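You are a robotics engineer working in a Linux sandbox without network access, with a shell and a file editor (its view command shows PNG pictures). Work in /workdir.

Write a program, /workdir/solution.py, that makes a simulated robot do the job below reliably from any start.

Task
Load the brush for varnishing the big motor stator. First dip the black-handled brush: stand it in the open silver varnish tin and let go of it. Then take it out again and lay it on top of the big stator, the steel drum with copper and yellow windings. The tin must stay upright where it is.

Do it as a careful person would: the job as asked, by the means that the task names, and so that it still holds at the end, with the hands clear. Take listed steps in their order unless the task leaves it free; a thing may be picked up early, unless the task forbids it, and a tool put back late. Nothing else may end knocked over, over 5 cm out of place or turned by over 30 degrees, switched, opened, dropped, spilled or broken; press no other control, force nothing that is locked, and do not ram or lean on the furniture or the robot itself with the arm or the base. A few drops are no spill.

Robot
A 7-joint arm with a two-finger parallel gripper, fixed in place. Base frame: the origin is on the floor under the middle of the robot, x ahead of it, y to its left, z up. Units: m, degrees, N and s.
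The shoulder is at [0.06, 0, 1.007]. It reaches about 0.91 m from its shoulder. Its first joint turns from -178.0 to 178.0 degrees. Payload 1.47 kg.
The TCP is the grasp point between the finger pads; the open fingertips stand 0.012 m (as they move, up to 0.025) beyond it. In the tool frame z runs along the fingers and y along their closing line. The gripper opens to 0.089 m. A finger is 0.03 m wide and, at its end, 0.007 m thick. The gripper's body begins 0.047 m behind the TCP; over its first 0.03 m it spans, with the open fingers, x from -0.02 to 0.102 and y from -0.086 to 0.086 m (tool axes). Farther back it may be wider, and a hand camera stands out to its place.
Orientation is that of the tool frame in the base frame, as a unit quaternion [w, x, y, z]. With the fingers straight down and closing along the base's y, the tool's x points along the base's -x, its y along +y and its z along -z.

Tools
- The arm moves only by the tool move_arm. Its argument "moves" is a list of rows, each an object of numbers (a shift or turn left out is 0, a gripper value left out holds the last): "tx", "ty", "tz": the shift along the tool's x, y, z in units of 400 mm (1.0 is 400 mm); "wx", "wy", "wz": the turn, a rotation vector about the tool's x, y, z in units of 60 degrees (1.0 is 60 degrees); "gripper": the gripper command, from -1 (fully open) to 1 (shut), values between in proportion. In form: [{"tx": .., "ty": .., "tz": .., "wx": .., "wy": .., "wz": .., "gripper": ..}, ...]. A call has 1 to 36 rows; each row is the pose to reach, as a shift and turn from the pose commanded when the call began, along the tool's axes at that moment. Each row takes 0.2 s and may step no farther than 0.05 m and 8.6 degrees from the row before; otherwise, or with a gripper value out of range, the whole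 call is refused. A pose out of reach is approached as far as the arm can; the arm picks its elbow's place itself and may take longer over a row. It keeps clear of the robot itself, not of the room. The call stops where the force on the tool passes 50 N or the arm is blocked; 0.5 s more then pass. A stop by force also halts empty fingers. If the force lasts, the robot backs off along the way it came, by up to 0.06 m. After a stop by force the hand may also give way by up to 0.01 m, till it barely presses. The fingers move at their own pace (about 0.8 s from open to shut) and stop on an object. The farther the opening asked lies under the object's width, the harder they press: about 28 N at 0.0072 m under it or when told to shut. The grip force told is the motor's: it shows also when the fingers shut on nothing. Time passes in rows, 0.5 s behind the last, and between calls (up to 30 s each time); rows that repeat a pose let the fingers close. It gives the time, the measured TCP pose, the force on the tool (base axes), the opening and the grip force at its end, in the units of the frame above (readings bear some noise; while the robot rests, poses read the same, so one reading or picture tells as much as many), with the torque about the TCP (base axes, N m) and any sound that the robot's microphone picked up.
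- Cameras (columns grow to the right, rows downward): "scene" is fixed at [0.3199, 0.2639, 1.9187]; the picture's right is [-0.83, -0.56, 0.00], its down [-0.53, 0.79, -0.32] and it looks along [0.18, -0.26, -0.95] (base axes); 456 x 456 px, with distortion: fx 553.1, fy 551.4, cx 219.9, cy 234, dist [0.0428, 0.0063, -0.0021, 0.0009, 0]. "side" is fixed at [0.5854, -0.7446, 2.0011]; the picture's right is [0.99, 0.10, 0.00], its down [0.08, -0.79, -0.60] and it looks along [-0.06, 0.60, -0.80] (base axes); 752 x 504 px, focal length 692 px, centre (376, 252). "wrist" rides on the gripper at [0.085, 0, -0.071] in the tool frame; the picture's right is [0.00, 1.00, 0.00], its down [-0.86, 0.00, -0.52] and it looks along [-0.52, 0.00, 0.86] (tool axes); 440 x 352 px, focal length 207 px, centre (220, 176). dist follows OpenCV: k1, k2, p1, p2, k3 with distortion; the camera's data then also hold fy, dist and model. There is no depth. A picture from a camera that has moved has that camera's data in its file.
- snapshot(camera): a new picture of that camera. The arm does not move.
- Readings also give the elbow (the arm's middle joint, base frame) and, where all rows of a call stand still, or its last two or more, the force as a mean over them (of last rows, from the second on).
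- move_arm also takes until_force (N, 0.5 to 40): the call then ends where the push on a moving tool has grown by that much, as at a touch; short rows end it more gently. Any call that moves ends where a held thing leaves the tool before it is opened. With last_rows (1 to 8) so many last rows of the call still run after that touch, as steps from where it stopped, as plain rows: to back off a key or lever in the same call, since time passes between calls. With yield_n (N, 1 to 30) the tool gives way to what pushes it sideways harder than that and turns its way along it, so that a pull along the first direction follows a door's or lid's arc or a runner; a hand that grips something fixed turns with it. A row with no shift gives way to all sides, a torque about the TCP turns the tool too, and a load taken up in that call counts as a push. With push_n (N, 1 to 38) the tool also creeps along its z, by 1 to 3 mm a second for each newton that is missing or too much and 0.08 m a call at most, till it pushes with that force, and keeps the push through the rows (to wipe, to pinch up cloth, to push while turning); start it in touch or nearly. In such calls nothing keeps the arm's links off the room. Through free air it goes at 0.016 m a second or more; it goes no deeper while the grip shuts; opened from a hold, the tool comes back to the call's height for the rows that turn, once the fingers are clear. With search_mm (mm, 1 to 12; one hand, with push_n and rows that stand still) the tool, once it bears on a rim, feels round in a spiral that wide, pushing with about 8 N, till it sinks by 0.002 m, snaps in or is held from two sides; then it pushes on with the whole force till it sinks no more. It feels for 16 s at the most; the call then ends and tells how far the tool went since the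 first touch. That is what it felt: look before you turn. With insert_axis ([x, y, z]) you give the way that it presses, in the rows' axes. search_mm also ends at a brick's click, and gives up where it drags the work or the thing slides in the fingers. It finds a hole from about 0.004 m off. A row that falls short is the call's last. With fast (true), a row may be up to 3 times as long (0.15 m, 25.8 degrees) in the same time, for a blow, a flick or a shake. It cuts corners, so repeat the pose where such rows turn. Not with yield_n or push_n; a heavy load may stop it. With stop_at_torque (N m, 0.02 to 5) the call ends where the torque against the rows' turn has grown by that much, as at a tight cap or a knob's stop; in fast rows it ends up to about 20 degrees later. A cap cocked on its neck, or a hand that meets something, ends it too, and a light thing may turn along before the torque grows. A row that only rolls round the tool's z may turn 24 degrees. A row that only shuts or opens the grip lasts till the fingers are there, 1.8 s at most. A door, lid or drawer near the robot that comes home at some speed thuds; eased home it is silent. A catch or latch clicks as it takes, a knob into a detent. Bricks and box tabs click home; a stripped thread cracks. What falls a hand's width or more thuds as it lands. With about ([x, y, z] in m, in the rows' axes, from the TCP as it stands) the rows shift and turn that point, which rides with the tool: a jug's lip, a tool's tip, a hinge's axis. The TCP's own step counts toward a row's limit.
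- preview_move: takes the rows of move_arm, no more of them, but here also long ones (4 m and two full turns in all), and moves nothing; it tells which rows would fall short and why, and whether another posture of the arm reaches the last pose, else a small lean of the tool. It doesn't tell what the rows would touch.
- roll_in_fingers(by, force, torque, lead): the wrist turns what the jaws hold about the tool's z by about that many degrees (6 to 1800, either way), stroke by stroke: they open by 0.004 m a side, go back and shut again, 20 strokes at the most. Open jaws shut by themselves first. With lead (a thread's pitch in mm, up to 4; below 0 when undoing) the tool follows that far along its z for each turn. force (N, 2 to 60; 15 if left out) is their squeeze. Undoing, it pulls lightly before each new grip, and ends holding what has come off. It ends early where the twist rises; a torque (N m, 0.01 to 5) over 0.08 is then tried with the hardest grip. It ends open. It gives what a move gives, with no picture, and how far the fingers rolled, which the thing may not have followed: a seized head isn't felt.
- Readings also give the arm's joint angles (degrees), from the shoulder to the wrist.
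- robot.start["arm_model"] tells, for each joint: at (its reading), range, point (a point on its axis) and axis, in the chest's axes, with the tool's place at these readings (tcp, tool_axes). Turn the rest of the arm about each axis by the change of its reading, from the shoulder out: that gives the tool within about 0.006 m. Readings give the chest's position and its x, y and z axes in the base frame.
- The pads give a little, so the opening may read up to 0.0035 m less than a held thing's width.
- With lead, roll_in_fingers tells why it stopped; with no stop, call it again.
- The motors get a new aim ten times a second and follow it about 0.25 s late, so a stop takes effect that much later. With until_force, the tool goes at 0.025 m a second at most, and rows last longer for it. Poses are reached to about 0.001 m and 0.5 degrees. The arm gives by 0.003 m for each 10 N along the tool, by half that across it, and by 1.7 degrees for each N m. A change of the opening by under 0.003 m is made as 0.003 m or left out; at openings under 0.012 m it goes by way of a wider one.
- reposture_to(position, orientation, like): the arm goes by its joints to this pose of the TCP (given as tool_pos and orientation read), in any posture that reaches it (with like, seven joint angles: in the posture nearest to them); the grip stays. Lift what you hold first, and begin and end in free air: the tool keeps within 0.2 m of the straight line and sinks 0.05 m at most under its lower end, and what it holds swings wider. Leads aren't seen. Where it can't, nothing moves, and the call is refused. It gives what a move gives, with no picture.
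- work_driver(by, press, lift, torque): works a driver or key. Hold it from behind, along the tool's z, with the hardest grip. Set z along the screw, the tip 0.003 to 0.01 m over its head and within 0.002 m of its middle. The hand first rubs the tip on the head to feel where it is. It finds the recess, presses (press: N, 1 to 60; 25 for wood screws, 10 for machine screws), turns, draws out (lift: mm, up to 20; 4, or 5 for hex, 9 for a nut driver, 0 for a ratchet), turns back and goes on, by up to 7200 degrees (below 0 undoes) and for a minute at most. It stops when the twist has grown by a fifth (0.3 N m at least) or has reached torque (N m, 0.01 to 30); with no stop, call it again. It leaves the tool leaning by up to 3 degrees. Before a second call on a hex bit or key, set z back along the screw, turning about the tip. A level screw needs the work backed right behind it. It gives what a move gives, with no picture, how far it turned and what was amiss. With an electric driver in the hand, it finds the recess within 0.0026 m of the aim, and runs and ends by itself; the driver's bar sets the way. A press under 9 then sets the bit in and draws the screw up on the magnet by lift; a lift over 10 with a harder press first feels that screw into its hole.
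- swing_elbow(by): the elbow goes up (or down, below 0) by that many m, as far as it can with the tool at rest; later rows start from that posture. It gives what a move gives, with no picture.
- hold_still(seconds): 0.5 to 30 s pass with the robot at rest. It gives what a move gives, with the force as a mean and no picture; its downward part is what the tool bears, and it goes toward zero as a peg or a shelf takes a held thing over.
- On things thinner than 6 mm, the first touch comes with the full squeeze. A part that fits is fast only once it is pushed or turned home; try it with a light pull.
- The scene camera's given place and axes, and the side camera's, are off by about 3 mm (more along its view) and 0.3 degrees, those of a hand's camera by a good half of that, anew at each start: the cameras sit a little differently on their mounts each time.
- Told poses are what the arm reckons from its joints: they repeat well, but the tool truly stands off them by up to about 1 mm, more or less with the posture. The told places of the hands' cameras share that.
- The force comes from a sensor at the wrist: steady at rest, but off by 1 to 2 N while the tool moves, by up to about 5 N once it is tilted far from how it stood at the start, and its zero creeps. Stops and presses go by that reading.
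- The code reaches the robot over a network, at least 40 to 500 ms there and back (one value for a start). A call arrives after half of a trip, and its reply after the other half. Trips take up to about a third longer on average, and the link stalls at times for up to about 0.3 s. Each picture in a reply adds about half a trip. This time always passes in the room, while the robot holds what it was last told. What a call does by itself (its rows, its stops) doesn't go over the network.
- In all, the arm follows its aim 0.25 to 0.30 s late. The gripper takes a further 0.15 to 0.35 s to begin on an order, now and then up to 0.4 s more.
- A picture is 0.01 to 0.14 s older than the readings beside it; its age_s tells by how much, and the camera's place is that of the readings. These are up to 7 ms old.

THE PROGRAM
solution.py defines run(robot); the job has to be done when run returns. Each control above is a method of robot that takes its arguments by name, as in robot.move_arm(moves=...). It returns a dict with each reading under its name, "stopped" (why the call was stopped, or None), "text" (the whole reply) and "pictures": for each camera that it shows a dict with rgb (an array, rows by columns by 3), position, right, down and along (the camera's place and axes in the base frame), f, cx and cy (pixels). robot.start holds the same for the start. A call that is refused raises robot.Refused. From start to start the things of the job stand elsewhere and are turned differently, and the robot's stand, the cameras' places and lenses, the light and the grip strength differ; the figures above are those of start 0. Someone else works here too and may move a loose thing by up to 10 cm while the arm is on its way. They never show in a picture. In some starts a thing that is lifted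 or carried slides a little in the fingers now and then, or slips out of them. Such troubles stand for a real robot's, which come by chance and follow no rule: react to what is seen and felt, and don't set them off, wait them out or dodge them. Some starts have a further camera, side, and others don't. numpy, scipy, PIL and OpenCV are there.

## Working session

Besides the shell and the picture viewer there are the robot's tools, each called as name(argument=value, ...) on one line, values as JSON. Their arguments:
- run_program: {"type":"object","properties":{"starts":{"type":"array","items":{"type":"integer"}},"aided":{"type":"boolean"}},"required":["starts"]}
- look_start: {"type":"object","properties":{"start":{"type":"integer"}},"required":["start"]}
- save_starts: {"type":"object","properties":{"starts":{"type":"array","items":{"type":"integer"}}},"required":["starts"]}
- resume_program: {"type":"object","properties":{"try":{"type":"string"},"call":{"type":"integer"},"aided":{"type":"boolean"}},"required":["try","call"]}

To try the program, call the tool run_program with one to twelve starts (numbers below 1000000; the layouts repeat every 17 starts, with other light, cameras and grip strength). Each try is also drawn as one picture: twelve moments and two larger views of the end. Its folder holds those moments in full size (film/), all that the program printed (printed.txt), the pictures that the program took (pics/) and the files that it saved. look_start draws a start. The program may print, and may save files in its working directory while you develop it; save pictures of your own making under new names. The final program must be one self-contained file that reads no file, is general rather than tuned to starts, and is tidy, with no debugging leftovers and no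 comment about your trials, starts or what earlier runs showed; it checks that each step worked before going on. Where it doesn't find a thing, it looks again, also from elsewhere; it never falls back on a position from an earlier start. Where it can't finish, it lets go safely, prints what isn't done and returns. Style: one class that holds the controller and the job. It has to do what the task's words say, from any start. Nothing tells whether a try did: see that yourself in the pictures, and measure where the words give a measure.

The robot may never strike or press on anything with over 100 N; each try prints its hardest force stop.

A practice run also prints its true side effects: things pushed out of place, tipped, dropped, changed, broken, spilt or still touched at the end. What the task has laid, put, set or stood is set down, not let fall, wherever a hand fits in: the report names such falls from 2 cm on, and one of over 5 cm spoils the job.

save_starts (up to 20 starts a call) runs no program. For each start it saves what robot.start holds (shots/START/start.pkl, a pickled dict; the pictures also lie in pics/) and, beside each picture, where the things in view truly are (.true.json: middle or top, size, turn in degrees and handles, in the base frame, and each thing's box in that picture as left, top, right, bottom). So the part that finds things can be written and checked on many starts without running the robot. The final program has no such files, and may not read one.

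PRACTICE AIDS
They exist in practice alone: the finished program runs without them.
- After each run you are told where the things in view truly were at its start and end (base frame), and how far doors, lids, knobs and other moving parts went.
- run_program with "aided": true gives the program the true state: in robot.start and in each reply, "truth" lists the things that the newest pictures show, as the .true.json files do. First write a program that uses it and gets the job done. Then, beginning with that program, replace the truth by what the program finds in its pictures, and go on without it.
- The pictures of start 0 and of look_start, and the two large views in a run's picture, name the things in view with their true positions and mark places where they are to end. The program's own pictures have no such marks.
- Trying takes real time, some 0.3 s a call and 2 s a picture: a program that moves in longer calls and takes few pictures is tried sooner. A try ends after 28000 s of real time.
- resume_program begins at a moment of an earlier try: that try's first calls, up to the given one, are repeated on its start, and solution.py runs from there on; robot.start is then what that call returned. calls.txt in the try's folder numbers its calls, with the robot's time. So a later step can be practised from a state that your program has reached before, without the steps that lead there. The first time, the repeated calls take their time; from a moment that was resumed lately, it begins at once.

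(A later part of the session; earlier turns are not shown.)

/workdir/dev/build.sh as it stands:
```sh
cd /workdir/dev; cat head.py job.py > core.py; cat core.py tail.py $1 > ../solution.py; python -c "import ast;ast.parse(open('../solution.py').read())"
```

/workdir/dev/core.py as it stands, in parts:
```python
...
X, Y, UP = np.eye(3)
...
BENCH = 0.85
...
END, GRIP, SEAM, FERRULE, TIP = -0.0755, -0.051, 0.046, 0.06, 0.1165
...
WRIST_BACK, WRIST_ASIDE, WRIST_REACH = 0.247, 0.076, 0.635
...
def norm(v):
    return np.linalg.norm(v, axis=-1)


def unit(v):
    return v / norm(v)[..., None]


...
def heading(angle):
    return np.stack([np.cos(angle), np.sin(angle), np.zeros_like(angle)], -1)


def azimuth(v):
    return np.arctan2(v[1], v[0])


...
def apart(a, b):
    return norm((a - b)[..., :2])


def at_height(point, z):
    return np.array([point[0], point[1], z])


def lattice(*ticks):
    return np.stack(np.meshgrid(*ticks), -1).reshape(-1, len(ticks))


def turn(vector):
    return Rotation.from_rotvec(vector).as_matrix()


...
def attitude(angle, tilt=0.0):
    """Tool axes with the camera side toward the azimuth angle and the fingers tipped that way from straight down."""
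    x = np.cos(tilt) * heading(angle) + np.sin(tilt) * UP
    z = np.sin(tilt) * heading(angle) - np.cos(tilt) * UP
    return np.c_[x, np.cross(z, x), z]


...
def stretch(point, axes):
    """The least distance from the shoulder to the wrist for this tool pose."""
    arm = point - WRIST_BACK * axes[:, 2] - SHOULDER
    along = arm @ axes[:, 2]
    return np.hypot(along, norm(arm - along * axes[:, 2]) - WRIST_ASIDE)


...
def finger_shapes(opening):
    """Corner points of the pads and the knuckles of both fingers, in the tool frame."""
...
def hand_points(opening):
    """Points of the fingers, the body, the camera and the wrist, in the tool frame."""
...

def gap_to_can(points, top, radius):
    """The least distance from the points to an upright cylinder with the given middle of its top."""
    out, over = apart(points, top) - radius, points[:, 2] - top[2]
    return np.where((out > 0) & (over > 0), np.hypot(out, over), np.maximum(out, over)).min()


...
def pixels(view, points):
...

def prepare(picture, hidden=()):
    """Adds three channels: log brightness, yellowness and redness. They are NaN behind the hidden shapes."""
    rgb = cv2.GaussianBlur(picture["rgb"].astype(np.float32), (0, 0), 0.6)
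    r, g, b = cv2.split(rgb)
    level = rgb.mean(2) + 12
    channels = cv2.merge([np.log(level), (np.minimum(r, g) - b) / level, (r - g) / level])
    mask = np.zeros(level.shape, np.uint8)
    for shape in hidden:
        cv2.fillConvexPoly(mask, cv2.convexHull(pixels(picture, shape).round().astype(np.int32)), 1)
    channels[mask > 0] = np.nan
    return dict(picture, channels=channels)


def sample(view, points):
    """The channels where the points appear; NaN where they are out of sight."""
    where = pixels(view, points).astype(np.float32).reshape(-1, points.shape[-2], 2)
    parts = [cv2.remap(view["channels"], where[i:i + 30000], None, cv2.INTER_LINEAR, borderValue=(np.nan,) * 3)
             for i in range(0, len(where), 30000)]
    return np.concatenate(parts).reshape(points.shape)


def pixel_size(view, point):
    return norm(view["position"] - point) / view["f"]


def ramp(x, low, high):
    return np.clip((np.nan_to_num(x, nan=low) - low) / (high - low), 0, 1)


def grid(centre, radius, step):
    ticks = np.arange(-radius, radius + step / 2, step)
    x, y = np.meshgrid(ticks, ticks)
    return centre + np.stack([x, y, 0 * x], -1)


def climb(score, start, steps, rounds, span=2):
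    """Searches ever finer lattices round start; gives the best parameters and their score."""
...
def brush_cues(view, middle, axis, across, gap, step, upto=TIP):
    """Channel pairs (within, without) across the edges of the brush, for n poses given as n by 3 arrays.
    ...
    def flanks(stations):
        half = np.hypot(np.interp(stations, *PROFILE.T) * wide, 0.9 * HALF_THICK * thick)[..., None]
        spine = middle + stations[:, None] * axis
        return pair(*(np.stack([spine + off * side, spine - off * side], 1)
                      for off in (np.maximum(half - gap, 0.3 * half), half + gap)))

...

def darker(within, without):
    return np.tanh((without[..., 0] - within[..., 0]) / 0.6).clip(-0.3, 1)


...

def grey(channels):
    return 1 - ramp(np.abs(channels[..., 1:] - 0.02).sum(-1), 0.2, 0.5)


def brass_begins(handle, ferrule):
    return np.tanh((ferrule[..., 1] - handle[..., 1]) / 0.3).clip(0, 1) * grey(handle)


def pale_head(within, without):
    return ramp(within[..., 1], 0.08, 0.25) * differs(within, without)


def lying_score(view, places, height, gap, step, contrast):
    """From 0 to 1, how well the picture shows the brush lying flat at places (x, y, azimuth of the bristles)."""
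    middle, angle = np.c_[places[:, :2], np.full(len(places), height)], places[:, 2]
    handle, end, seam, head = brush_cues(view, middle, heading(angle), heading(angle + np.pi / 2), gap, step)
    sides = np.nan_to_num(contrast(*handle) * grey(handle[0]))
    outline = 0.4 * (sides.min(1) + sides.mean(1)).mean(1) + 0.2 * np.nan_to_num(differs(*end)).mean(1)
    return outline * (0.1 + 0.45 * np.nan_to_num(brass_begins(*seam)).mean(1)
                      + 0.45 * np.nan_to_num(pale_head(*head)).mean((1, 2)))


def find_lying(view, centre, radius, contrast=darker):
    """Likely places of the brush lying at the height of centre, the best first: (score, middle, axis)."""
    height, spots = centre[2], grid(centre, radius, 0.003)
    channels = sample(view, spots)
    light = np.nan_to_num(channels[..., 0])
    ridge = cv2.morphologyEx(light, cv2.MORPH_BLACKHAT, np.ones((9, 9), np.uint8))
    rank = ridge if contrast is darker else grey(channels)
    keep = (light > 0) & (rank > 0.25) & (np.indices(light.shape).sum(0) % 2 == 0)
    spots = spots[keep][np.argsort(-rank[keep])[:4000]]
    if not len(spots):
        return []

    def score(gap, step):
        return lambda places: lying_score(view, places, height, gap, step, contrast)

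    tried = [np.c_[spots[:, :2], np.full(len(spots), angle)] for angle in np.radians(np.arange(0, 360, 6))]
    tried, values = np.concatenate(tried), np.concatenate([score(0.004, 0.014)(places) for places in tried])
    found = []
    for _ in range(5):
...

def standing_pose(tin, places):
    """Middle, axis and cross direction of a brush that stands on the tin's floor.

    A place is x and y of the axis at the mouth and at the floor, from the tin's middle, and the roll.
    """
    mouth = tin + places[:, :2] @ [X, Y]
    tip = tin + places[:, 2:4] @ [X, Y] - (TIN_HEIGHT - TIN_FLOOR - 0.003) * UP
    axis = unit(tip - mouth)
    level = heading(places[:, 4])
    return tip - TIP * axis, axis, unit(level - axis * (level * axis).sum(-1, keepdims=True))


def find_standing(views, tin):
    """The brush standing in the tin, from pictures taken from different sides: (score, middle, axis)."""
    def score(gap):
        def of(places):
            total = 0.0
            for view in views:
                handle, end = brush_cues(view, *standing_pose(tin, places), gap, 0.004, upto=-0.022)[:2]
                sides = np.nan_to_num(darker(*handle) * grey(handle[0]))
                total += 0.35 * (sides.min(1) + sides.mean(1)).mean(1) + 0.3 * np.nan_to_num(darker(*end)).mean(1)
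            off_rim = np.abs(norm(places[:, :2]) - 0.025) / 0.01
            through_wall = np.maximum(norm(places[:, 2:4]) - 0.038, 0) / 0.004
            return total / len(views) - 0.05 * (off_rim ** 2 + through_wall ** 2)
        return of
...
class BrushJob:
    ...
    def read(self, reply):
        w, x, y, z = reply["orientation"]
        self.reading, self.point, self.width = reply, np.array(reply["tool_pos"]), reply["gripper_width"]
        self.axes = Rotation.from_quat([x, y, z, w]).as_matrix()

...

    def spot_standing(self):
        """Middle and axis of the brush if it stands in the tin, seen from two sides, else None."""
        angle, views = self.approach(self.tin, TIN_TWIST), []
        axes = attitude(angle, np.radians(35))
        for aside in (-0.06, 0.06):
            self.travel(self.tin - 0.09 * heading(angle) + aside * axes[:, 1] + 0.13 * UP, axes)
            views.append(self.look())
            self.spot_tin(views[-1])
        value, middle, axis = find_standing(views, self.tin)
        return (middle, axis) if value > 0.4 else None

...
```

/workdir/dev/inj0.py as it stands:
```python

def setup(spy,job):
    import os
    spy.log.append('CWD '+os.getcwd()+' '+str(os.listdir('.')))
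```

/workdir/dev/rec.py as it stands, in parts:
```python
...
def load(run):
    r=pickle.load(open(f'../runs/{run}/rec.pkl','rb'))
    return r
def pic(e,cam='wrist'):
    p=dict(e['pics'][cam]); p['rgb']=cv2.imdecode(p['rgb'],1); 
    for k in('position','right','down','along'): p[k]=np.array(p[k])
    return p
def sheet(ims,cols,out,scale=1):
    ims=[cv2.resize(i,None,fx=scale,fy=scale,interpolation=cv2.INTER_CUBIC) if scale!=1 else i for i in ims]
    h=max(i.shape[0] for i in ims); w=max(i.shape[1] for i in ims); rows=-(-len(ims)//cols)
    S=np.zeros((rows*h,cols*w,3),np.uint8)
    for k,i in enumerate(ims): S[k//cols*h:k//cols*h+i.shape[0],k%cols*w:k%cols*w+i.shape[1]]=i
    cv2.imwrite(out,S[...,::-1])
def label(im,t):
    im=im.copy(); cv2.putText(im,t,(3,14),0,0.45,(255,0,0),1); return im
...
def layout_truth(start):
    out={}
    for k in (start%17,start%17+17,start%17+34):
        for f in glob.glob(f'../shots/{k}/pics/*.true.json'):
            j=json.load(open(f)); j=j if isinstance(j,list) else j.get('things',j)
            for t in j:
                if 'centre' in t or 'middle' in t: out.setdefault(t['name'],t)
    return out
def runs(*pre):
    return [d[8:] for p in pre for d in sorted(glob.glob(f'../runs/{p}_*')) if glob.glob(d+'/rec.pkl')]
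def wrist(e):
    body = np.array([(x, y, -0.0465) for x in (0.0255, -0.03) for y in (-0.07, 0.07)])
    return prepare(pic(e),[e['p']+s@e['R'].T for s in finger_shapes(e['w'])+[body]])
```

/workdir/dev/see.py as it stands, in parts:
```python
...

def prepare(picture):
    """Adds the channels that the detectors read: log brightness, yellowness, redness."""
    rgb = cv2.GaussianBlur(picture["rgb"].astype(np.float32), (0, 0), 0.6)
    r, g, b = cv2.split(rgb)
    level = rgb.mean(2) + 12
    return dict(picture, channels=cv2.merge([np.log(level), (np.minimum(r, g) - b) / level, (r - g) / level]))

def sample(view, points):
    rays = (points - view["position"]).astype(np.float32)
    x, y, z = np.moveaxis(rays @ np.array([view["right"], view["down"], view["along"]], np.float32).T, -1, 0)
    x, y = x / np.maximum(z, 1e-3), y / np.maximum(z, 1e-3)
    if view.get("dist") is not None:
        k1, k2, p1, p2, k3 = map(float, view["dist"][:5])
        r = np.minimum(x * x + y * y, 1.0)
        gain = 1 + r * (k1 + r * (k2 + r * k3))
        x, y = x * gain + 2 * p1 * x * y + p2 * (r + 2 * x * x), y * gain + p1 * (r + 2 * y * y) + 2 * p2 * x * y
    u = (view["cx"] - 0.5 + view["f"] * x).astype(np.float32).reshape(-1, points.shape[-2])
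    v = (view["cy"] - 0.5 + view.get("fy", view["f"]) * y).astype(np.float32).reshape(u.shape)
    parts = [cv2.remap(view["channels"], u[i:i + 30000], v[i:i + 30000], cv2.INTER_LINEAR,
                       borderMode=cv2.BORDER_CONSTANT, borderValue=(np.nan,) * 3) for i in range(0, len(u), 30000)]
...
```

View /workdir/dev/o.png

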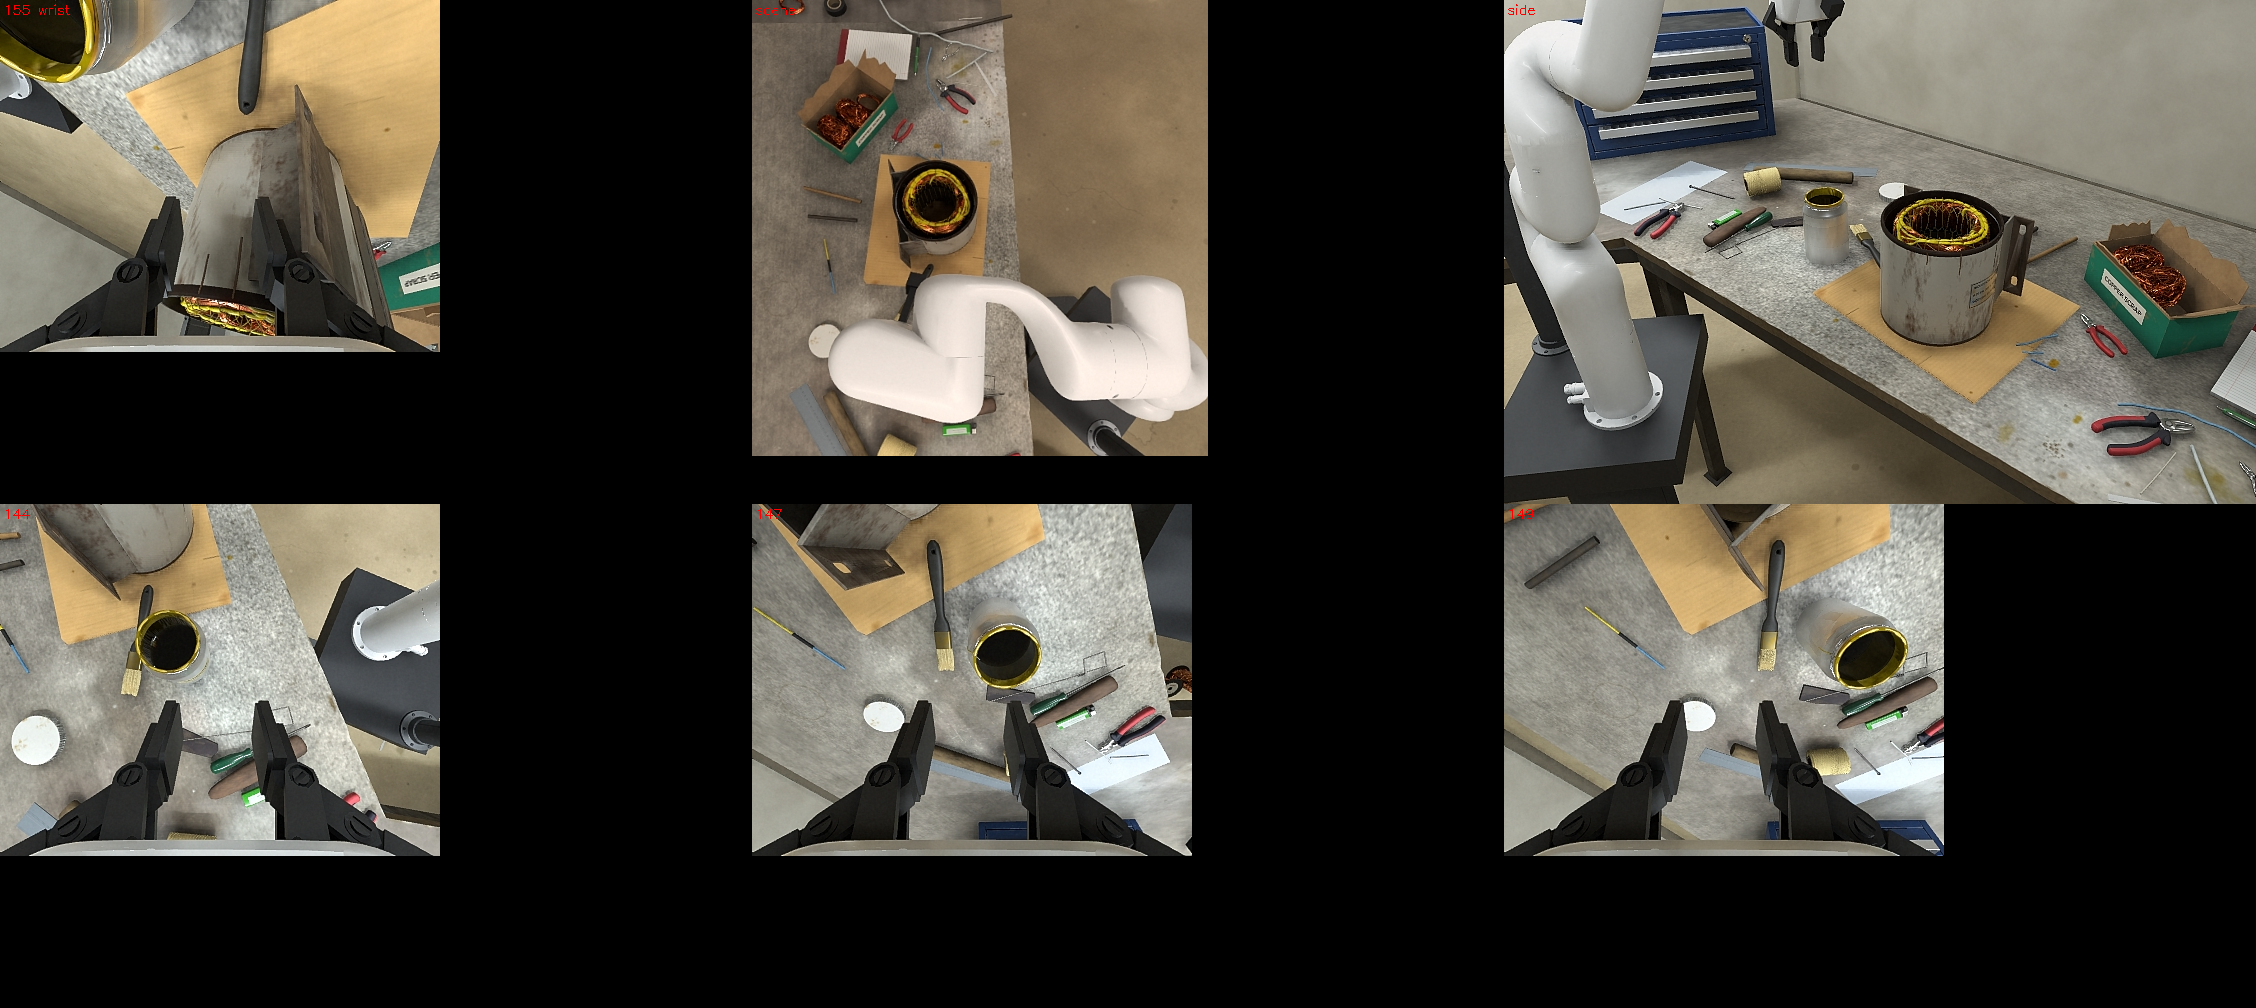

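```bash
cd /workdir/dev && nproc && cat > mkdata.py <<'E'
from rec import *
D=[]
for run in runs('014','015','016','017')+[r for r in runs('00','01') if r[:3] not in('014','015','016','017')]:
    R=load(run); seen=set()
    for i,e in enumerate(R):
        if e['name']!='snapshot' or e.get('grip') is not None or 'truth' not in e or 'varnish brush' not in e['truth']: continue
        # the brush's resting pose: from the nearest reply in this free phase that showed it
        j=i
        while j<len(R)-1 and R[j]['truth']['varnish brush']['n']<e['n'] and R[j+1].get('grip') is None: j+=1
        t=R[j]['truth']['varnish brush']; 
        if t['n']<e['n'] or 'large motor stator' not in R[-1]['truth'] or 'varnish tin' not in R[-1]['truth']: continue
        m=np.array(t['centre']); b=R[j]['truth'].get('varnish brush bristles')
        a=unit(np.array(b['centre'])-m) if b and b['n']==t['n'] else heading(np.radians(t['yaw']))
        S=at_height(R[-1]['truth']['large motor stator']['centre'],1.034); T=at_height(R[-1]['truth']['varnish tin']['centre'],0.98)
        kind='bench' if m[2]<0.865 and m[2]>0.8 else 'stator' if m[2]>1.03 else 'tin' if apart(m,T)<0.03 and m[2]<0.97 else 'ontin' if m[2]>0.98 else 'odd'
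        cam=list(e['pics'])[0]; key=(cam,tuple(m.round(2)),tuple((e['p']/0.03).round()) if cam=='wrist' else tuple((e['p']/0.2).round()))
        if key in seen: continue
        seen.add(key)
        D.append(dict(run=run,n=e['n'],cam=cam,pics=e['pics'],p=e['p'],R=e['R'],w=e['w'],m=m,a=a,S=S,T=T,kind=kind,stack=e['stack']))
pickle.dump(D,open('data.pkl','wb'))
import collections; print(sorted(collections.Counter((d['kind'],d['cam']) for d in D).items()))
E
python mkdata.py
cat > e_cand.py <<'E'
# runs the present search on every picture; keeps the refined true pose and the false candidates for scoring experiments
from rec import *
import multiprocessing as mp
D=pickle.load(open('data.pkl','rb'))
def view_of(d): return wrist(d) if d['cam']=='wrist' else prepare(pic(d,d['cam']))
def work(k):
    cv2.setNumThreads(1); d=D[k]; v=view_of(d); out=[]
    centre,radius=(d['m'],0.2) if d['cam']=='wrist' else (d['S'],0.55)
    for lvl,c,r,con in (('bench',at_height(centre,0.856),radius,darker),('stator',d['S']+0.006*UP,0.115,differs),('ontin',d['T']+0.006*UP,0.064,darker)):
        for s,m,a in find_lying(v,c,r,con): out.append((lvl,s,m,a))
    return out
if __name__=='__main__':
    with mp.Pool() as P: pickle.dump(P.map(work,range(len(D)),chunksize=4),open('cand.pkl','wb'))
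E
time OMP_NUM_THREADS=1 OPENBLAS_NUM_THREADS=1 python e_cand.py
```

```text
2
[(('bench', 'scene'), 84), (('bench', 'side'), 66), (('bench', 'wrist'), 237), (('odd', 'scene'), 16), (('odd', 'side'), 17), (('odd', 'wrist'), 41), (('ontin', 'scene'), 7), (('ontin', 'side'), 7), (('ontin', 'wrist'), 11), (('stator', 'scene'), 24), (('stator', 'side'), 24), (('stator', 'wrist'), 86), (('tin', 'scene'), 15), (('tin', 'side'), 15), (('tin', 'wrist'), 50)]
real	6m56.850s
user	13m35.140s
sys	0m3.156s
```

```bash
cd /workdir/dev && cat > e_sc.py <<'E'
from rec import *
import sys
D=pickle.load(open('data.pkl','rb')); C=pickle.load(open('cand.pkl','rb'))
def view_of(d): return wrist(d) if d['cam']=='wrist' else prepare(pic(d,d['cam']))
def visible(v,d):
    pts=d['m']+np.linspace(END,SEAM+0.012,12)[:,None]*d['a']; ok=np.isfinite(sample(v,pts[None])[0,:,0])
    for top,r in((d['S'],0.1),(d['T'],0.045)):
        for k in np.linspace(0.02,1,40):
            q=pts+k*(v['position']-pts); ok&=~((apart(q,top)<r)&(q[:,2]<top[2]))
    return ok.mean()
def is_true(d,m,a): return apart(m,d['m'])<0.02 and a@d['a']>0.97 and abs(m[2]-d['m'][2])<0.02
def near_true(d,v,m,a):
    u,w=pixels(v,np.array([m,d['m']])); return norm(u-w)*pixel_size(v,d['m'])<0.06 and abs(a@d['a'])>0.8
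if __name__=='__main__':
    import collections; T=collections.defaultdict(list); F=collections.defaultdict(list); low=[]
    for k,(d,c) in enumerate(zip(D,C)):
        v=view_of(d); cam=d['cam'] if d['cam']!='wrist' else 'close' if d['p'][2]-d['m'][2]<0.1 else 'wrist'
        t=max([s for l,s,m,a in c if is_true(d,m,a)],default=0)
        if visible(v,d)==1 and d['kind'] in('bench','stator','ontin'):
            T[d['kind'],cam].append(t)
            if t<0.27 and d['cam']=='wrist': low.append((k,t))
        for lvl in('bench','stator','ontin'):
            f=[s for l,s,m,a in c if l==lvl and not near_true(d,v,m,a)]
            if f: F[lvl,cam].append(max(f))
    for k in sorted(T): print(k,len(T[k]),'true',np.percentile(T[k],[0,5,15,30,50,90]).round(2),'false',np.percentile(F.get(k,[0]),[50,90,98,100]).round(2))
    ims=[]
    for k,t in low[::max(1,len(low)//18)][:18]:
        d=D[k]; v=view_of(d); u=pixels(v,(d['m']+0.02*d['a'])[None])[0].astype(int); im=cv2.copyMakeBorder(v['rgb'],110,110,110,110,0)
        ims.append(label(im[max(u[1],0):max(u[1],0)+220,max(u[0],0):max(u[0],0)+220],f'{k} {t:.2f}'))
    print(len(low)); sheet(ims,6,'o.png')
E
python e_sc.py
```

```text
('bench', 'close') 35 true [0.21 0.23 0.32 0.39 0.45 0.51] false [0.1  0.18 0.2  0.21]
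('bench', 'scene') 84 true [0.  0.  0.  0.3 0.4 0.5] false [0.15 0.2  0.35 0.44]
('bench', 'side') 41 true [0.3  0.32 0.36 0.37 0.4  0.59] false [0.17 0.21 0.26 0.42]
('bench', 'wrist') 140 true [0.16 0.29 0.36 0.43 0.48 0.57] false [0.13 0.2  0.3  0.5 ]
('ontin', 'scene') 7 true [0. 0. 0. 0. 0. 0.] false [0.1  0.13 0.19 0.24]
('ontin', 'side') 7 true [0.   0.   0.   0.   0.06 0.08] false [0.09 0.15 0.19 0.22]
('ontin', 'wrist') 4 true [0.   0.03 0.08 0.15 0.17 0.24] false [0.09 0.16 0.2  0.33]
('stator', 'close') 15 true [0.59 0.65 0.71 0.74 0.79 0.82] false [0.22 0.25 0.3  0.32]
('stator', 'scene') 24 true [0.   0.   0.   0.   0.   0.53] false [0.19 0.25 0.33 0.41]
('stator', 'side') 24 true [0.39 0.52 0.57 0.62 0.67 0.76] false [0.24 0.31 0.35 0.47]
('stator', 'wrist') 54 true [0.52 0.61 0.71 0.75 0.77 0.85] false [0.14 0.22 0.29 0.4 ]
11
```

View /workdir/dev/o.png

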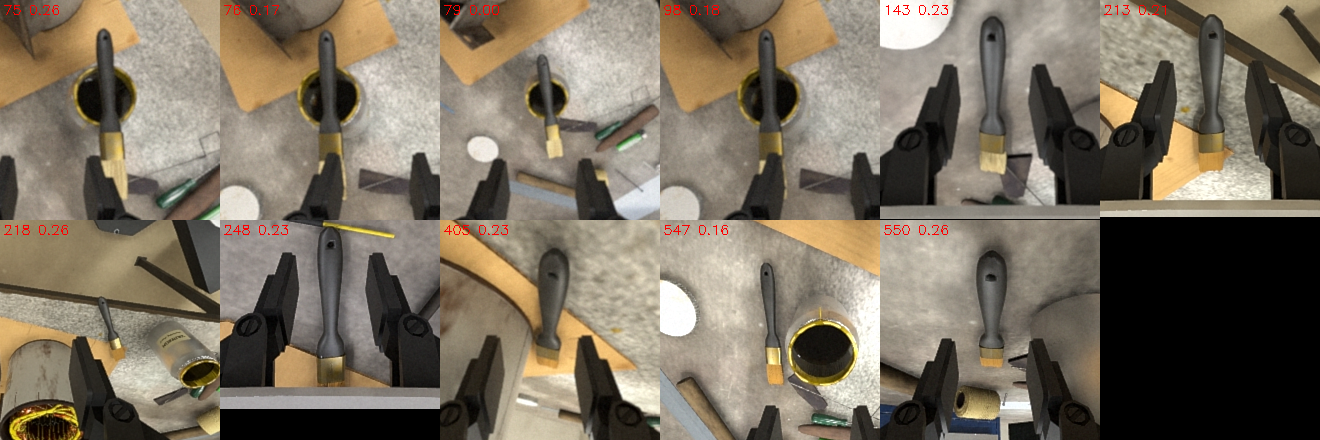

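```bash
cd /workdir/dev && cat > e_var.py <<'E'
from e_sc import *
import collections, multiprocessing as mp
nn=np.nan_to_num
def cues(view,places,height,gap,step):
    middle,angle=np.c_[places[:,:2],np.full(len(places),height)],places[:,2]
    return brush_cues(view,middle,heading(angle),heading(angle+np.pi/2),gap,step)
def dif(i,o,s): return np.tanh(np.abs(o-i)@np.array([1,1.5,1.5],np.float32)/s)
def edge(i,o,s,back):
    d=o-i; l=np.maximum(d[...,0],-back*d[...,0]); return np.tanh((l+1.5*np.abs(d[...,1:]).sum(-1))/s)
def make(s=0.5,back=0.5,even=0.25,wh=0.3,ws=0.6,ferr=False):
    def f(view,places,height,gap,step):
        handle,end,seam,head=cues(view,places,height,gap,step)
        inner=handle[0][...,0]; 
        level=np.nansum(inner,(1,2),keepdims=True)/np.maximum(np.isfinite(inner).sum((1,2),keepdims=True),1)
        same=1-ramp(np.abs(inner-level),even,3*even)
        sides=nn(edge(*handle,s,back)*grey(handle[0])*same)
        outline=0.4*(sides.min(1)+sides.mean(1)).mean(1)+0.2*nn(edge(*end,s,back)).mean(1)
        h=nn(ramp(head[0][...,1],0.08,0.25)*(0.4+0.6*dif(*head,s)) if ferr else pale_head(*head)).mean((1,2))
        return outline*(1-wh-ws+ws*nn(brass_begins(*seam)).mean(1)+wh*h)
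    return f
def old(view,places,height,gap,step): return lying_score(view,places,height,gap,step,differs if height>1 else darker)
exec(open('variants.py').read())
def refined(f,v,m,a):
    h=m[2]; place=np.array([m[0],m[1],azimuth(a)]); fine=max(0.0012,1.3*pixel_size(v,m))
    place,_=climb(lambda p:f(v,p,h,max(0.002,fine),0.005),place,[0.0015,0.0015,0.015],2)
    place,_=climb(lambda p:f(v,p,h,fine,0.004),place,[0.0007,0.0007,0.007],2)
    return f(v,place[None],h,max(0.003,fine),0.004)[0],place
def work(k):
    cv2.setNumThreads(1); d,c=D[k],C[k]; v=view_of(d); cam=d['cam'] if d['cam']!='wrist' else 'close' if d['p'][2]-d['m'][2]<0.1 else 'wrist'
    out=[]; tr=[(m,a) for l,s,m,a in c if is_true(d,m,a)]
    if visible(v,d)==1 and d['kind'] in('bench','stator','ontin') and (tr or cam in('wrist','close')):
        m,a=tr[0] if tr else (at_height(d['m'],{'bench':0.856,'stator':1.04,'ontin':0.986}[d['kind']]),d['a'])
        r=[refined(f,v,m,a) for f in V.values()]
        out.append(('T',d['kind'],cam,k,[x[0] for x in r],[(at_height(x[1],0)-at_height(d['m'],0))@np.c_[d['a'],np.cross(UP,d['a'])] for x in r]))
    for lvl in('bench','stator','ontin'):
        fs=[(m,a) for l,s,m,a in c if l==lvl and not near_true(d,v,m,a) and s>0.08 and (lvl=='bench')==(apart(m,d['S'])>0.095 and (lvl!='ontin' or apart(m,d['T'])>0.0435))][:2]
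        if fs and k%2==0: out.append(('F',lvl,cam,k,np.max([[refined(f,v,m,a)[0] for f in V.values()] for m,a in fs],0),None))
    return out
if __name__=='__main__':
    with mp.Pool() as P: O=sum(P.map(work,range(len(D)),chunksize=8),[])
    pickle.dump(O,open('var.pkl','wb'))
    for i,name in enumerate(V):
        print('==',name)
        for kind,cams in(('bench',('close',)),('bench',('wrist',)),('bench',('scene','side')),('stator',('close','wrist')),('ontin',('wrist',))):
            t=[o[4][i] for o in O if o[:2]==('T',kind) and o[2] in cams]; f=[o[4][i] for o in O if o[:2]==('F',kind) and o[2] in cams] or [0]
            e=np.abs([o[5][i] for o in O if o[:2]==('T',kind) and o[2] in cams])*1000
            print(' ',kind,cams[0],'T',np.percentile(t,[0,5,15,50]).round(2),'F',np.percentile(f,[50,90,98,100]).round(2),'err',np.percentile(e,95,axis=0).round(1))
E
cat > variants.py <<'E'
V=dict(old=old,a=make(),b=make(ferr=True),c=make(s=0.35,ferr=True),d=make(back=0.2,ferr=True),e=make(even=9,ferr=True))
E
time OMP_NUM_THREADS=1 OPENBLAS_NUM_THREADS=1 python e_var.py
```

```text
== old
  bench close T [0.21 0.23 0.32 0.45] F [0.13 0.17 0.19 0.19] err [4.  2.7]
  bench wrist T [0.16 0.29 0.36 0.48] F [0.14 0.22 0.34 0.5 ] err [4.1 3.7]
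  bench scene T [0.11 0.25 0.32 0.42] F [0.16 0.2  0.29 0.44] err [10.9  8.1]
  stator close T [0.52 0.62 0.72 0.77] F [0.16 0.22 0.29 0.34] err [3.5 2.4]
  ontin wrist T [0.13 0.14 0.15 0.17] F [0.1  0.15 0.16 0.17] err [1.2 2.5]
== a
  bench close T [0.37 0.38 0.44 0.58] F [0.19 0.25 0.27 0.27] err [4.4 2.7]
  bench wrist T [0.36 0.45 0.49 0.6 ] F [0.18 0.26 0.44 0.58] err [4.  2.9]
  bench scene T [0.12 0.37 0.42 0.52] F [0.21 0.28 0.4  0.45] err [10.9  8.2]
  stator close T [0.62 0.68 0.75 0.79] F [0.14 0.22 0.26 0.26] err [3.3 2.5]
  ontin wrist T [0.54 0.56 0.59 0.65] F [0.14 0.25 0.26 0.26] err [1.6 2.4]
== b
  bench close T [0.39 0.42 0.48 0.63] F [0.2  0.27 0.3  0.31] err [4.4 2.7]
  bench wrist T [0.4  0.48 0.54 0.66] F [0.2  0.29 0.48 0.66] err [4.1 2.9]
  bench scene T [0.13 0.39 0.47 0.59] F [0.25 0.32 0.43 0.47] err [11.   8.1]
  stator close T [0.66 0.73 0.77 0.83] F [0.15 0.22 0.28 0.28] err [3.3 2.4]
  ontin wrist T [0.61 0.62 0.63 0.67] F [0.15 0.27 0.29 0.29] err [1.5 2.3]
== c
  bench close T [0.47 0.53 0.58 0.71] F [0.24 0.29 0.37 0.4 ] err [4.4 2.7]
  bench wrist T [0.5  0.58 0.64 0.74] F [0.23 0.37 0.55 0.7 ] err [4.  2.9]
  bench scene T [0.15 0.45 0.55 0.68] F [0.29 0.37 0.49 0.5 ] err [11.   8.1]
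  stator close T [0.69 0.77 0.79 0.85] F [0.17 0.28 0.32 0.34] err [3.4 2.4]
  ontin wrist T [0.7  0.7  0.71 0.71] F [0.17 0.31 0.32 0.32] err [1.6 2.4]
== d
  bench close T [0.39 0.42 0.48 0.63] F [0.2  0.26 0.3  0.31] err [4.4 2.7]
  bench wrist T [0.3  0.48 0.54 0.66] F [0.19 0.29 0.48 0.66] err [4.1 3.1]
  bench scene T [0.13 0.39 0.47 0.58] F [0.24 0.31 0.42 0.47] err [11.   8.1]
  stator close T [0.62 0.7  0.73 0.79] F [0.15 0.21 0.27 0.28] err [3.4 2.4]
  ontin wrist T [0.55 0.56 0.58 0.63] F [0.15 0.27 0.28 0.29] err [1.5 2.3]
== e
  bench close T [0.39 0.43 0.49 0.64] F [0.25 0.3  0.32 0.32] err [4.5 2.7]
  bench wrist T [0.4  0.49 0.56 0.66] F [0.23 0.37 0.5  0.67] err [4.1 2.9]
  bench scene T [0.15 0.39 0.47 0.59] F [0.29 0.38 0.47 0.52] err [11.  8.]
  stator close T [0.68 0.74 0.78 0.83] F [0.22 0.29 0.38 0.46] err [3.3 2.3]
  ontin wrist T [0.61 0.62 0.63 0.67] F [0.22 0.31 0.34 0.34] err [1.4 2.3]
real	0m36.534s
user	1m9.523s
sys	0m1.874s
```

```bash
cd /workdir/dev && cat > variants.py <<'E'
V=dict(c=make(s=0.35,ferr=True),f=make(s=0.25,ferr=True),g=make(s=0.35,even=0.17,ferr=True),h=make(s=0.35,ferr=True,wh=0.45,ws=0.55),i=make(s=0.35,ferr=True,wh=0.3,ws=0.7))
E
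OMP_NUM_THREADS=1 OPENBLAS_NUM_THREADS=1 python e_var.py | cut -c1-75; cat > v5.py <<'E'
from e_var import *
O=pickle.load(open('var.pkl','rb')); F=sorted([o for o in O if o[0]=='F'],key=lambda o:-o[4][0])[:12]; f=V['c']; ims=[]
for o in F:
    d,c=D[o[3]],C[o[3]]; v=view_of(d)
    fs=[(m,a) for l,s,m,a in c if l==o[1] and not near_true(d,v,m,a) and s>0.08]
    r=max([(*refined(f,v,m,a),m[2]) for m,a in fs],key=lambda x:x[0]); m=at_height(r[1],r[2]); a=heading(r[1][2])
    im=v['rgb'].copy(); u=pixels(v,np.array([m+END*a,m+SEAM*a,m+TIP*a])).astype(int)
    for q in u: cv2.circle(im,tuple(map(int,q)),3,(255,0,255),1)
    im=cv2.copyMakeBorder(im,110,110,110,110,0); x,y=np.maximum(u[1],0)
    ims.append(label(im[y:y+220,x:x+220],f"{o[3]} {o[1]} {o[2]} {r[0]:.2f} {d['kind']}"))
sheet(ims,6,'o.png')
E
python v5.py
```

```text
== c
  bench close T [0.47 0.53 0.58 0.71] F [0.24 0.29 0.37 0.4 ] err [4.4 2.7]
  bench wrist T [0.5  0.58 0.64 0.74] F [0.23 0.37 0.55 0.7 ] err [4.  2.9]
  bench scene T [0.15 0.45 0.55 0.68] F [0.29 0.37 0.49 0.5 ] err [11.   8.
  stator close T [0.69 0.77 0.79 0.85] F [0.17 0.28 0.32 0.34] err [3.4 2.4
  ontin wrist T [0.7  0.7  0.71 0.71] F [0.17 0.31 0.32 0.32] err [1.6 2.4]
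== f
  bench close T [0.55 0.6  0.65 0.76] F [0.27 0.31 0.43 0.47] err [4.7 2.7]
  bench wrist T [0.55 0.63 0.69 0.79] F [0.26 0.43 0.6  0.73] err [4.2 2.7]
  bench scene T [0.17 0.47 0.61 0.74] F [0.31 0.43 0.52 0.57] err [11.2  8.
  stator close T [0.69 0.78 0.8  0.85] F [0.18 0.3  0.35 0.36] err [3.5 2.4
  ontin wrist T [0.71 0.72 0.72 0.75] F [0.17 0.34 0.35 0.35] err [1.6 2.4]
== g
  bench close T [0.45 0.48 0.53 0.66] F [0.22 0.29 0.33 0.34] err [4.4 2.7]
  bench wrist T [0.48 0.52 0.61 0.71] F [0.2  0.34 0.54 0.68] err [3.8 2.9]
  bench scene T [0.14 0.42 0.54 0.65] F [0.25 0.34 0.44 0.46] err [11.1  8.
  stator close T [0.59 0.69 0.74 0.8 ] F [0.15 0.24 0.28 0.29] err [3.4 2.5
  ontin wrist T [0.69 0.69 0.69 0.71] F [0.16 0.26 0.28 0.28] err [1.6 2.4]
== h
  bench close T [0.43 0.52 0.57 0.71] F [0.21 0.27 0.34 0.36] err [4.7 2.7]
  bench wrist T [0.36 0.58 0.63 0.74] F [0.21 0.36 0.5  0.71] err [4.  2.9]
  bench scene T [0.12 0.38 0.52 0.68] F [0.27 0.36 0.5  0.51] err [11.   8.
  stator close T [0.6  0.73 0.78 0.85] F [0.16 0.23 0.3  0.34] err [3.4 2.4
  ontin wrist T [0.61 0.61 0.61 0.66] F [0.14 0.27 0.27 0.27] err [1.9 2.2]
== i
  bench close T [0.46 0.51 0.56 0.69] F [0.2  0.25 0.34 0.38] err [4.5 2.7]
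  bench wrist T [0.45 0.53 0.6  0.72] F [0.2  0.35 0.54 0.67] err [4.  2.9]
  bench scene T [0.11 0.4  0.51 0.65] F [0.26 0.36 0.46 0.5 ] err [11.   8.
  stator close T [0.67 0.75 0.77 0.83] F [0.15 0.26 0.32 0.34] err [3.3 2.4
  ontin wrist T [0.68 0.68 0.68 0.7 ] F [0.16 0.29 0.31 0.31] err [1.6 2.4]
```

View /workdir/dev/o.png

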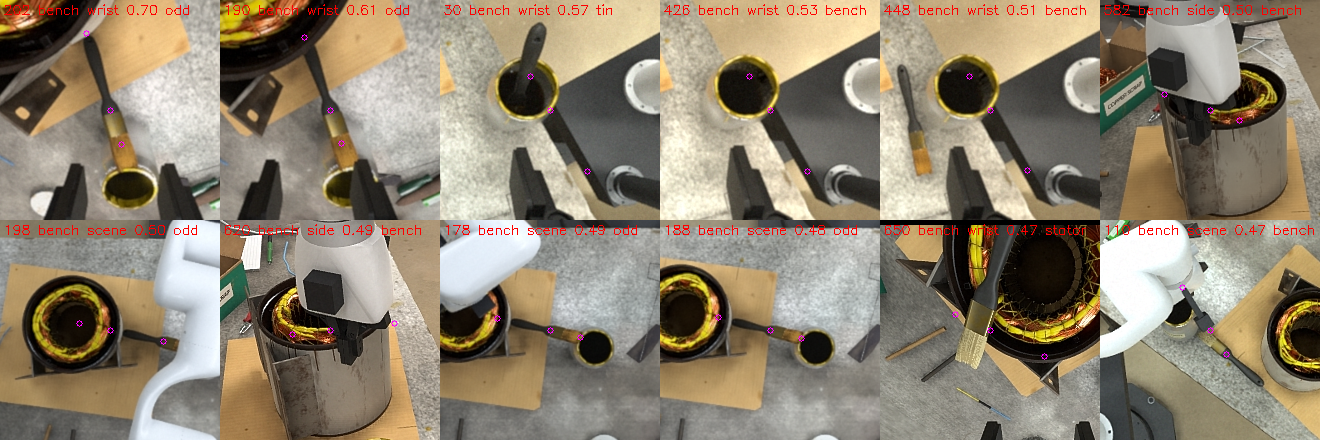

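```bash
cd /workdir/dev && python - <<'E'
h=open('head.py').read()
def sub(a,b,new):
    global h
    i=h.index(a); h=h[:i]+new+h[h.index(b,i):]
sub('def prepare(picture','def sample(','''def prepare(picture):
    """Adds three channels: log brightness, yellowness and redness."""
    rgb = cv2.GaussianBlur(picture["rgb"].astype(np.float32), (0, 0), 0.6)
    r, g, b = cv2.split(rgb)
    level = rgb.mean(2) + 12
    return dict(picture, channels=cv2.merge([np.log(level), (np.minimum(r, g) - b) / level, (r - g) / level]))


def hide(view, shapes):
    """The view with its channels NaN behind the convex shapes, each given by its corner points."""
    mask = np.zeros(view["channels"].shape[:2], np.uint8)
    for shape in shapes:
        ahead = shape[(shape - view["position"]) @ view["along"] > 0.01]
        if len(ahead):
            cv2.fillConvexPoly(mask, cv2.convexHull(pixels(view, ahead).round().astype(np.int32)), 1)
    return dict(view, channels=np.where(mask[..., None] > 0, np.float32("nan"), view["channels"]))


''')
sub('def darker(','def standing_pose(','''def grey(channels):
    return 1 - ramp(np.abs(channels[..., 1:] - 0.02).sum(-1), 0.2, 0.5)


def contrast(within, without, if_lighter=0.5):
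    """From 0 to 1, how clear an edge is. It counts for less where the inside is the lighter one."""
    step = without - within
    light = np.maximum(step[..., 0], -if_lighter * step[..., 0])
    return np.nan_to_num(np.tanh((light + 1.5 * np.abs(step[..., 1:]).sum(-1)) / 0.35))


def handle_score(flanks, end):
    """An evenly grey shape with clear edges on both flanks and round its end."""
    light = flanks[0][..., 0]
    level = np.nansum(light, (1, 2), keepdims=True) / np.isfinite(light).sum((1, 2), keepdims=True).clip(1)
    sides = contrast(*flanks) * grey(flanks[0]) * (1 - ramp(np.abs(light - level), 0.22, 0.66))
    return 0.4 * (sides.min(1) + sides.mean(1)).mean(1) + 0.2 * contrast(*end).mean(1)


def lying_score(view, places, height, gap, step):
    """From 0 to 1, how well the picture shows the brush lying flat at places (x, y, azimuth of the bristles)."""
    middle, angle = np.c_[places[:, :2], np.full(len(places), height)], places[:, 2]
    flanks, end, (wood, brass), head = brush_cues(view, middle, heading(angle), heading(angle + np.pi / 2), gap, step)
    seam = np.nan_to_num(np.tanh((brass[..., 1] - wood[..., 1]) / 0.3)).clip(0) * grey(wood)
    yellow_head = ramp(head[0][..., 1], 0.08, 0.25) * (0.4 + 0.6 * contrast(*head, if_lighter=1))
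    return handle_score(flanks, end) * (0.7 * seam.mean(1) + 0.3 * yellow_head.mean((1, 2)))


def find_lying(view, centre, radius):
    """Likely places of the brush lying at the height of centre, the best first: (score, middle, axis)."""
    height, spots = centre[2], grid(centre, radius, 0.003)
    channels = sample(view, spots)
    dark_streak = cv2.morphologyEx(np.nan_to_num(channels[..., 0]), cv2.MORPH_BLACKHAT, np.ones((9, 9), np.uint8))
    keep = np.isfinite(channels[..., 0]) & (grey(channels) > 0) & (np.indices(spots.shape[:2]).sum(0) % 2 == 0)
    spots = spots[keep][np.argsort(-dark_streak[keep])[:4000]]
    if not len(spots):
        return []

    def score(gap, step):
        return lambda places: lying_score(view, places, height, gap, step)

    tried = [np.c_[spots[:, :2], np.full(len(spots), angle)] for angle in np.radians(np.arange(0, 360, 6))]
    tried, values = np.concatenate(tried), np.concatenate([score(0.004, 0.014)(places) for places in tried])
    found = []
    for _ in range(5):
        place = tried[values.argmax()]
        values[(apart(tried, place) < 0.03) & (np.cos(tried[:, 2] - place[2]) > 0.9)] = -1
        fine = max(0.0012, 1.3 * pixel_size(view, at_height(place, height)))
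        place, _ = climb(score(0.003, 0.006), place, [0.003, 0.003, 0.03], 3, span=3)
        place, _ = climb(score(fine, 0.003), place, [0.001, 0.001, 0.01], 4)
        found.append((score(max(0.003, fine), 0.004)(place[None])[0], at_height(place, height), heading(place[2])))
    return sorted(found, key=lambda candidate: -candidate[0])


''')
sub('''            total = 0.0
            for view in views:''','            off_rim =','''            seen = [handle_score(*brush_cues(view, *standing_pose(tin, places), gap, 0.004, upto=-0.022)[:2])
                    for view in views]
''')
h=h.replace("return total / len(views) - 0.05 *","return (np.mean(seen, 0) + np.min(seen, 0)) / 2 - 0.05 *")
sub('def gap_to_can(','def gap_to_can(','''def can_shape(top, radius):
    """Points round the top and the foot of a cylinder that stands on the bench."""
    ring = radius * heading(np.arange(16) * np.pi / 8)
    return np.concatenate([at_height(top, z) + ring for z in np.linspace(BENCH, top[2], 4)])


''')
open('head.py','w').write(h)
r=open('rec.py').read()
r=r.replace("return prepare(pic(e),[e['p']+s@e['R'].T for s in finger_shapes(e['w'])+[body]])","return hide(prepare(pic(e)),[e['p']+s@e['R'].T for s in finger_shapes(e['w'])+[body]])")
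open('rec.py','w').write(r)
E
cp core.py core_v2.py; bash build.sh inj0.py
cat > e_stand.py <<'E'
from rec import *
import core_v2, multiprocessing as mp
def work(run):
    R=load(run); out=[]; S=[e for e in R if e['name']=='snapshot' and 'spot_standing' in e['stack'] and 'wrist' in e['pics']]; seen=set()
    for a,b in zip(S[::2],S[1::2]):
        t=b['truth'].get('varnish brush'); tin=R[min(R.index(b) if 0 else b['n']+1,len(R)-1)]['tin']
        key=None if t is None else tuple(t['centre'])
        if key in seen and key: continue
        seen.add(key); views=[wrist(a),wrist(b)]; new=find_standing(views,tin); old=core_v2.find_standing(views,tin)
        inside=True if t is None else apart(np.array(t['centre']),tin)<0.03 and t['centre'][2]<0.97
        err=[np.nan]*2 if t is None else [1000*apart(np.array(t['centre']),r[1]) for r in(old,new)]
        out.append((run,b['n'],inside,old[0],new[0],*err,1000*apart(old[1]+GRIP*old[2],new[1]+GRIP*new[2])))
    return out
if __name__=='__main__':
    with mp.Pool() as P: O=sum(P.map(work,runs('013','014','015','017')),[])
    pickle.dump(O,open('stand.pkl','wb'))
    T=np.array([o[3:] for o in O if o[2]]); F=np.array([o[3:] for o in O if not o[2]])
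    print(len(T),'true old/new/errs\n',np.nanpercentile(T,[0,5,50,95,100],axis=0).round(2).T); print(len(F),'false\n',np.percentile(F[:,:2],[50,90,100],axis=0).round(2).T)
    print([(o[0],o[1],*np.round(o[3:],2).tolist()) for o in O if (o[2] and (o[4]<0.6 or o[7]>3)) or (not o[2] and o[4]>0.5)])
E
time OMP_NUM_THREADS=1 OPENBLAS_NUM_THREADS=1 python e_stand.py
```

```text
23 true old/new/errs
 [[ 0.3   0.64  0.76  0.81  0.82]
 [ 0.75  0.86  0.94  0.97  0.98]
 [ 0.58  0.71  2.22  5.21 25.31]
 [ 0.5   0.95  2.29  5.39  5.98]
 [ 0.04  0.06  0.3   1.09 47.86]]
31 false
 [[0.31 0.37 0.43]
 [0.37 0.55 0.59]]
[('015_start13000', 30, 0.38, 0.55, 22.32, 18.04, 27.67), ('015_start15000', 28, 0.43, 0.52, 112.23, 114.58, 4.78), ('017_start50000', 71, 0.29, 0.58, 193.59, 203.55, 11.7), ('017_start50000', 233, 0.3, 0.75, 25.31, 3.06, 47.86), ('017_start50002', 245, 0.31, 0.59, 179.12, 188.9, 28.65), ('017_start50005', 313, 0.31, 0.57, 112.34, 111.48, 4.75)]
real	0m21.944s
user	0m27.821s
sys	0m3.851s
```

```bash
cd /workdir/dev && cat > e_cramp.py <<'E'
from rec import *
rng=np.random.default_rng(0)
def foot_pts(S,yaw):
    u,v=heading(yaw),heading(yaw+np.pi/2)
    return np.array([at_height(S,z)+a*u+0.096*v for a in np.linspace(-0.121,0.121,25) for z in np.linspace(0.87,1.02,10)])
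L=[]
for k in range(17):
    t=layout_truth(k); S=t['large motor stator']; T=t['varnish tin']
    L.append((at_height(S.get('centre',S.get('middle')),1.034),np.radians(S['yaw'] if 'yaw' in S else S['turn']),at_height(T.get('centre',T.get('middle')),0.98)))
cases=[]
while len(cases)<150:
    S,yaw,T=L[rng.integers(17)]; m=at_height(T+(S-T)*rng.uniform(-0.2,0.7)+rng.normal(size=3)*0.06,0.856); a=heading(rng.uniform(0,6.3))
    pts=m+np.linspace(END,TIP,20)[:,None]*a
    if gap_to_can(pts,S,0.095)>0.01 and gap_to_can(pts,T,0.0435)>0.01 and apart(pts[:,None],foot_pts(S,yaw)).min()>0.01: cases.append((S,yaw,T,m,a))
def solve(case,pinches,pitches,rolls,opening,margin):
    S,yaw,T,m,a=case; H=hand_points(opening); F=foot_pts(S,yaw); bumps=0
    tilts=np.radians(sorted(lattice(pitches,rolls),key=lambda t:np.abs(t)@[1,2]))
    for i,(st,f) in enumerate(pinches):
        for p,r in tilts:
            axes=turn(a*r)@attitude(azimuth(f*a),p); pt=m+st*a-axes@[-0.025*p,0,0.02]
            if stretch(pt,axes)>WRIST_REACH+0.005: continue
            O=pt+H@axes.T
            if O[H[:,2]<-0.02][:,2].min()<BENCH+0.004: continue
            if min(gap_to_can(O,S,0.095),gap_to_can(O,T,0.0435))>margin:
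                low=O[O[:,2]<1.025]
                if apart(low[:,None],F[::10]).min()<0.012: bumps+=1; break
                return i,bumps
    return -1,bumps
import collections
P4=[(GRIP,-1),(GRIP,1),(FERRULE,-1),(FERRULE,1)]
for name,args in dict(now=(P4,np.arange(-33,34,3),np.arange(-15,16,3),0.042,0.008),
    pitch=(P4,np.arange(-32,57,4),np.arange(-15,16,5),0.042,0.008),
    pitchneg=(P4,np.arange(-56,33,4),np.arange(-15,16,5),0.042,0.008),
    neck=(P4+[(0.01,-1),(0.01,1)],np.arange(-32,57,4),np.arange(-15,16,5),0.042,0.008),
    margin=(P4,np.arange(-32,57,4),np.arange(-15,16,5),0.042,0.004),
    roll=(P4,np.arange(-32,57,4),np.arange(-25,26,5),0.042,0.004)).items():
    r=[solve(c,*args) for c in cases]; print(name,sorted(collections.Counter(x[0] for x in r).items()),'bumps',sum(x[1]>0 for x in r))
E
time python e_cramp.py
```

```text
now [(-1, 20), (0, 80), (1, 11), (2, 38), (3, 1)] bumps 17
pitch [(-1, 15), (0, 90), (1, 10), (2, 34), (3, 1)] bumps 19
pitchneg [(-1, 20), (0, 80), (1, 11), (2, 38), (3, 1)] bumps 16
neck [(-1, 14), (0, 90), (1, 10), (2, 34), (3, 1), (5, 1)] bumps 19
margin [(-1, 13), (0, 97), (1, 9), (2, 30), (3, 1)] bumps 20
roll [(-1, 10), (0, 108), (1, 6), (2, 24), (3, 2)] bumps 23
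real	0m24.403s
user	0m24.478s
sys	0m0.039s
```

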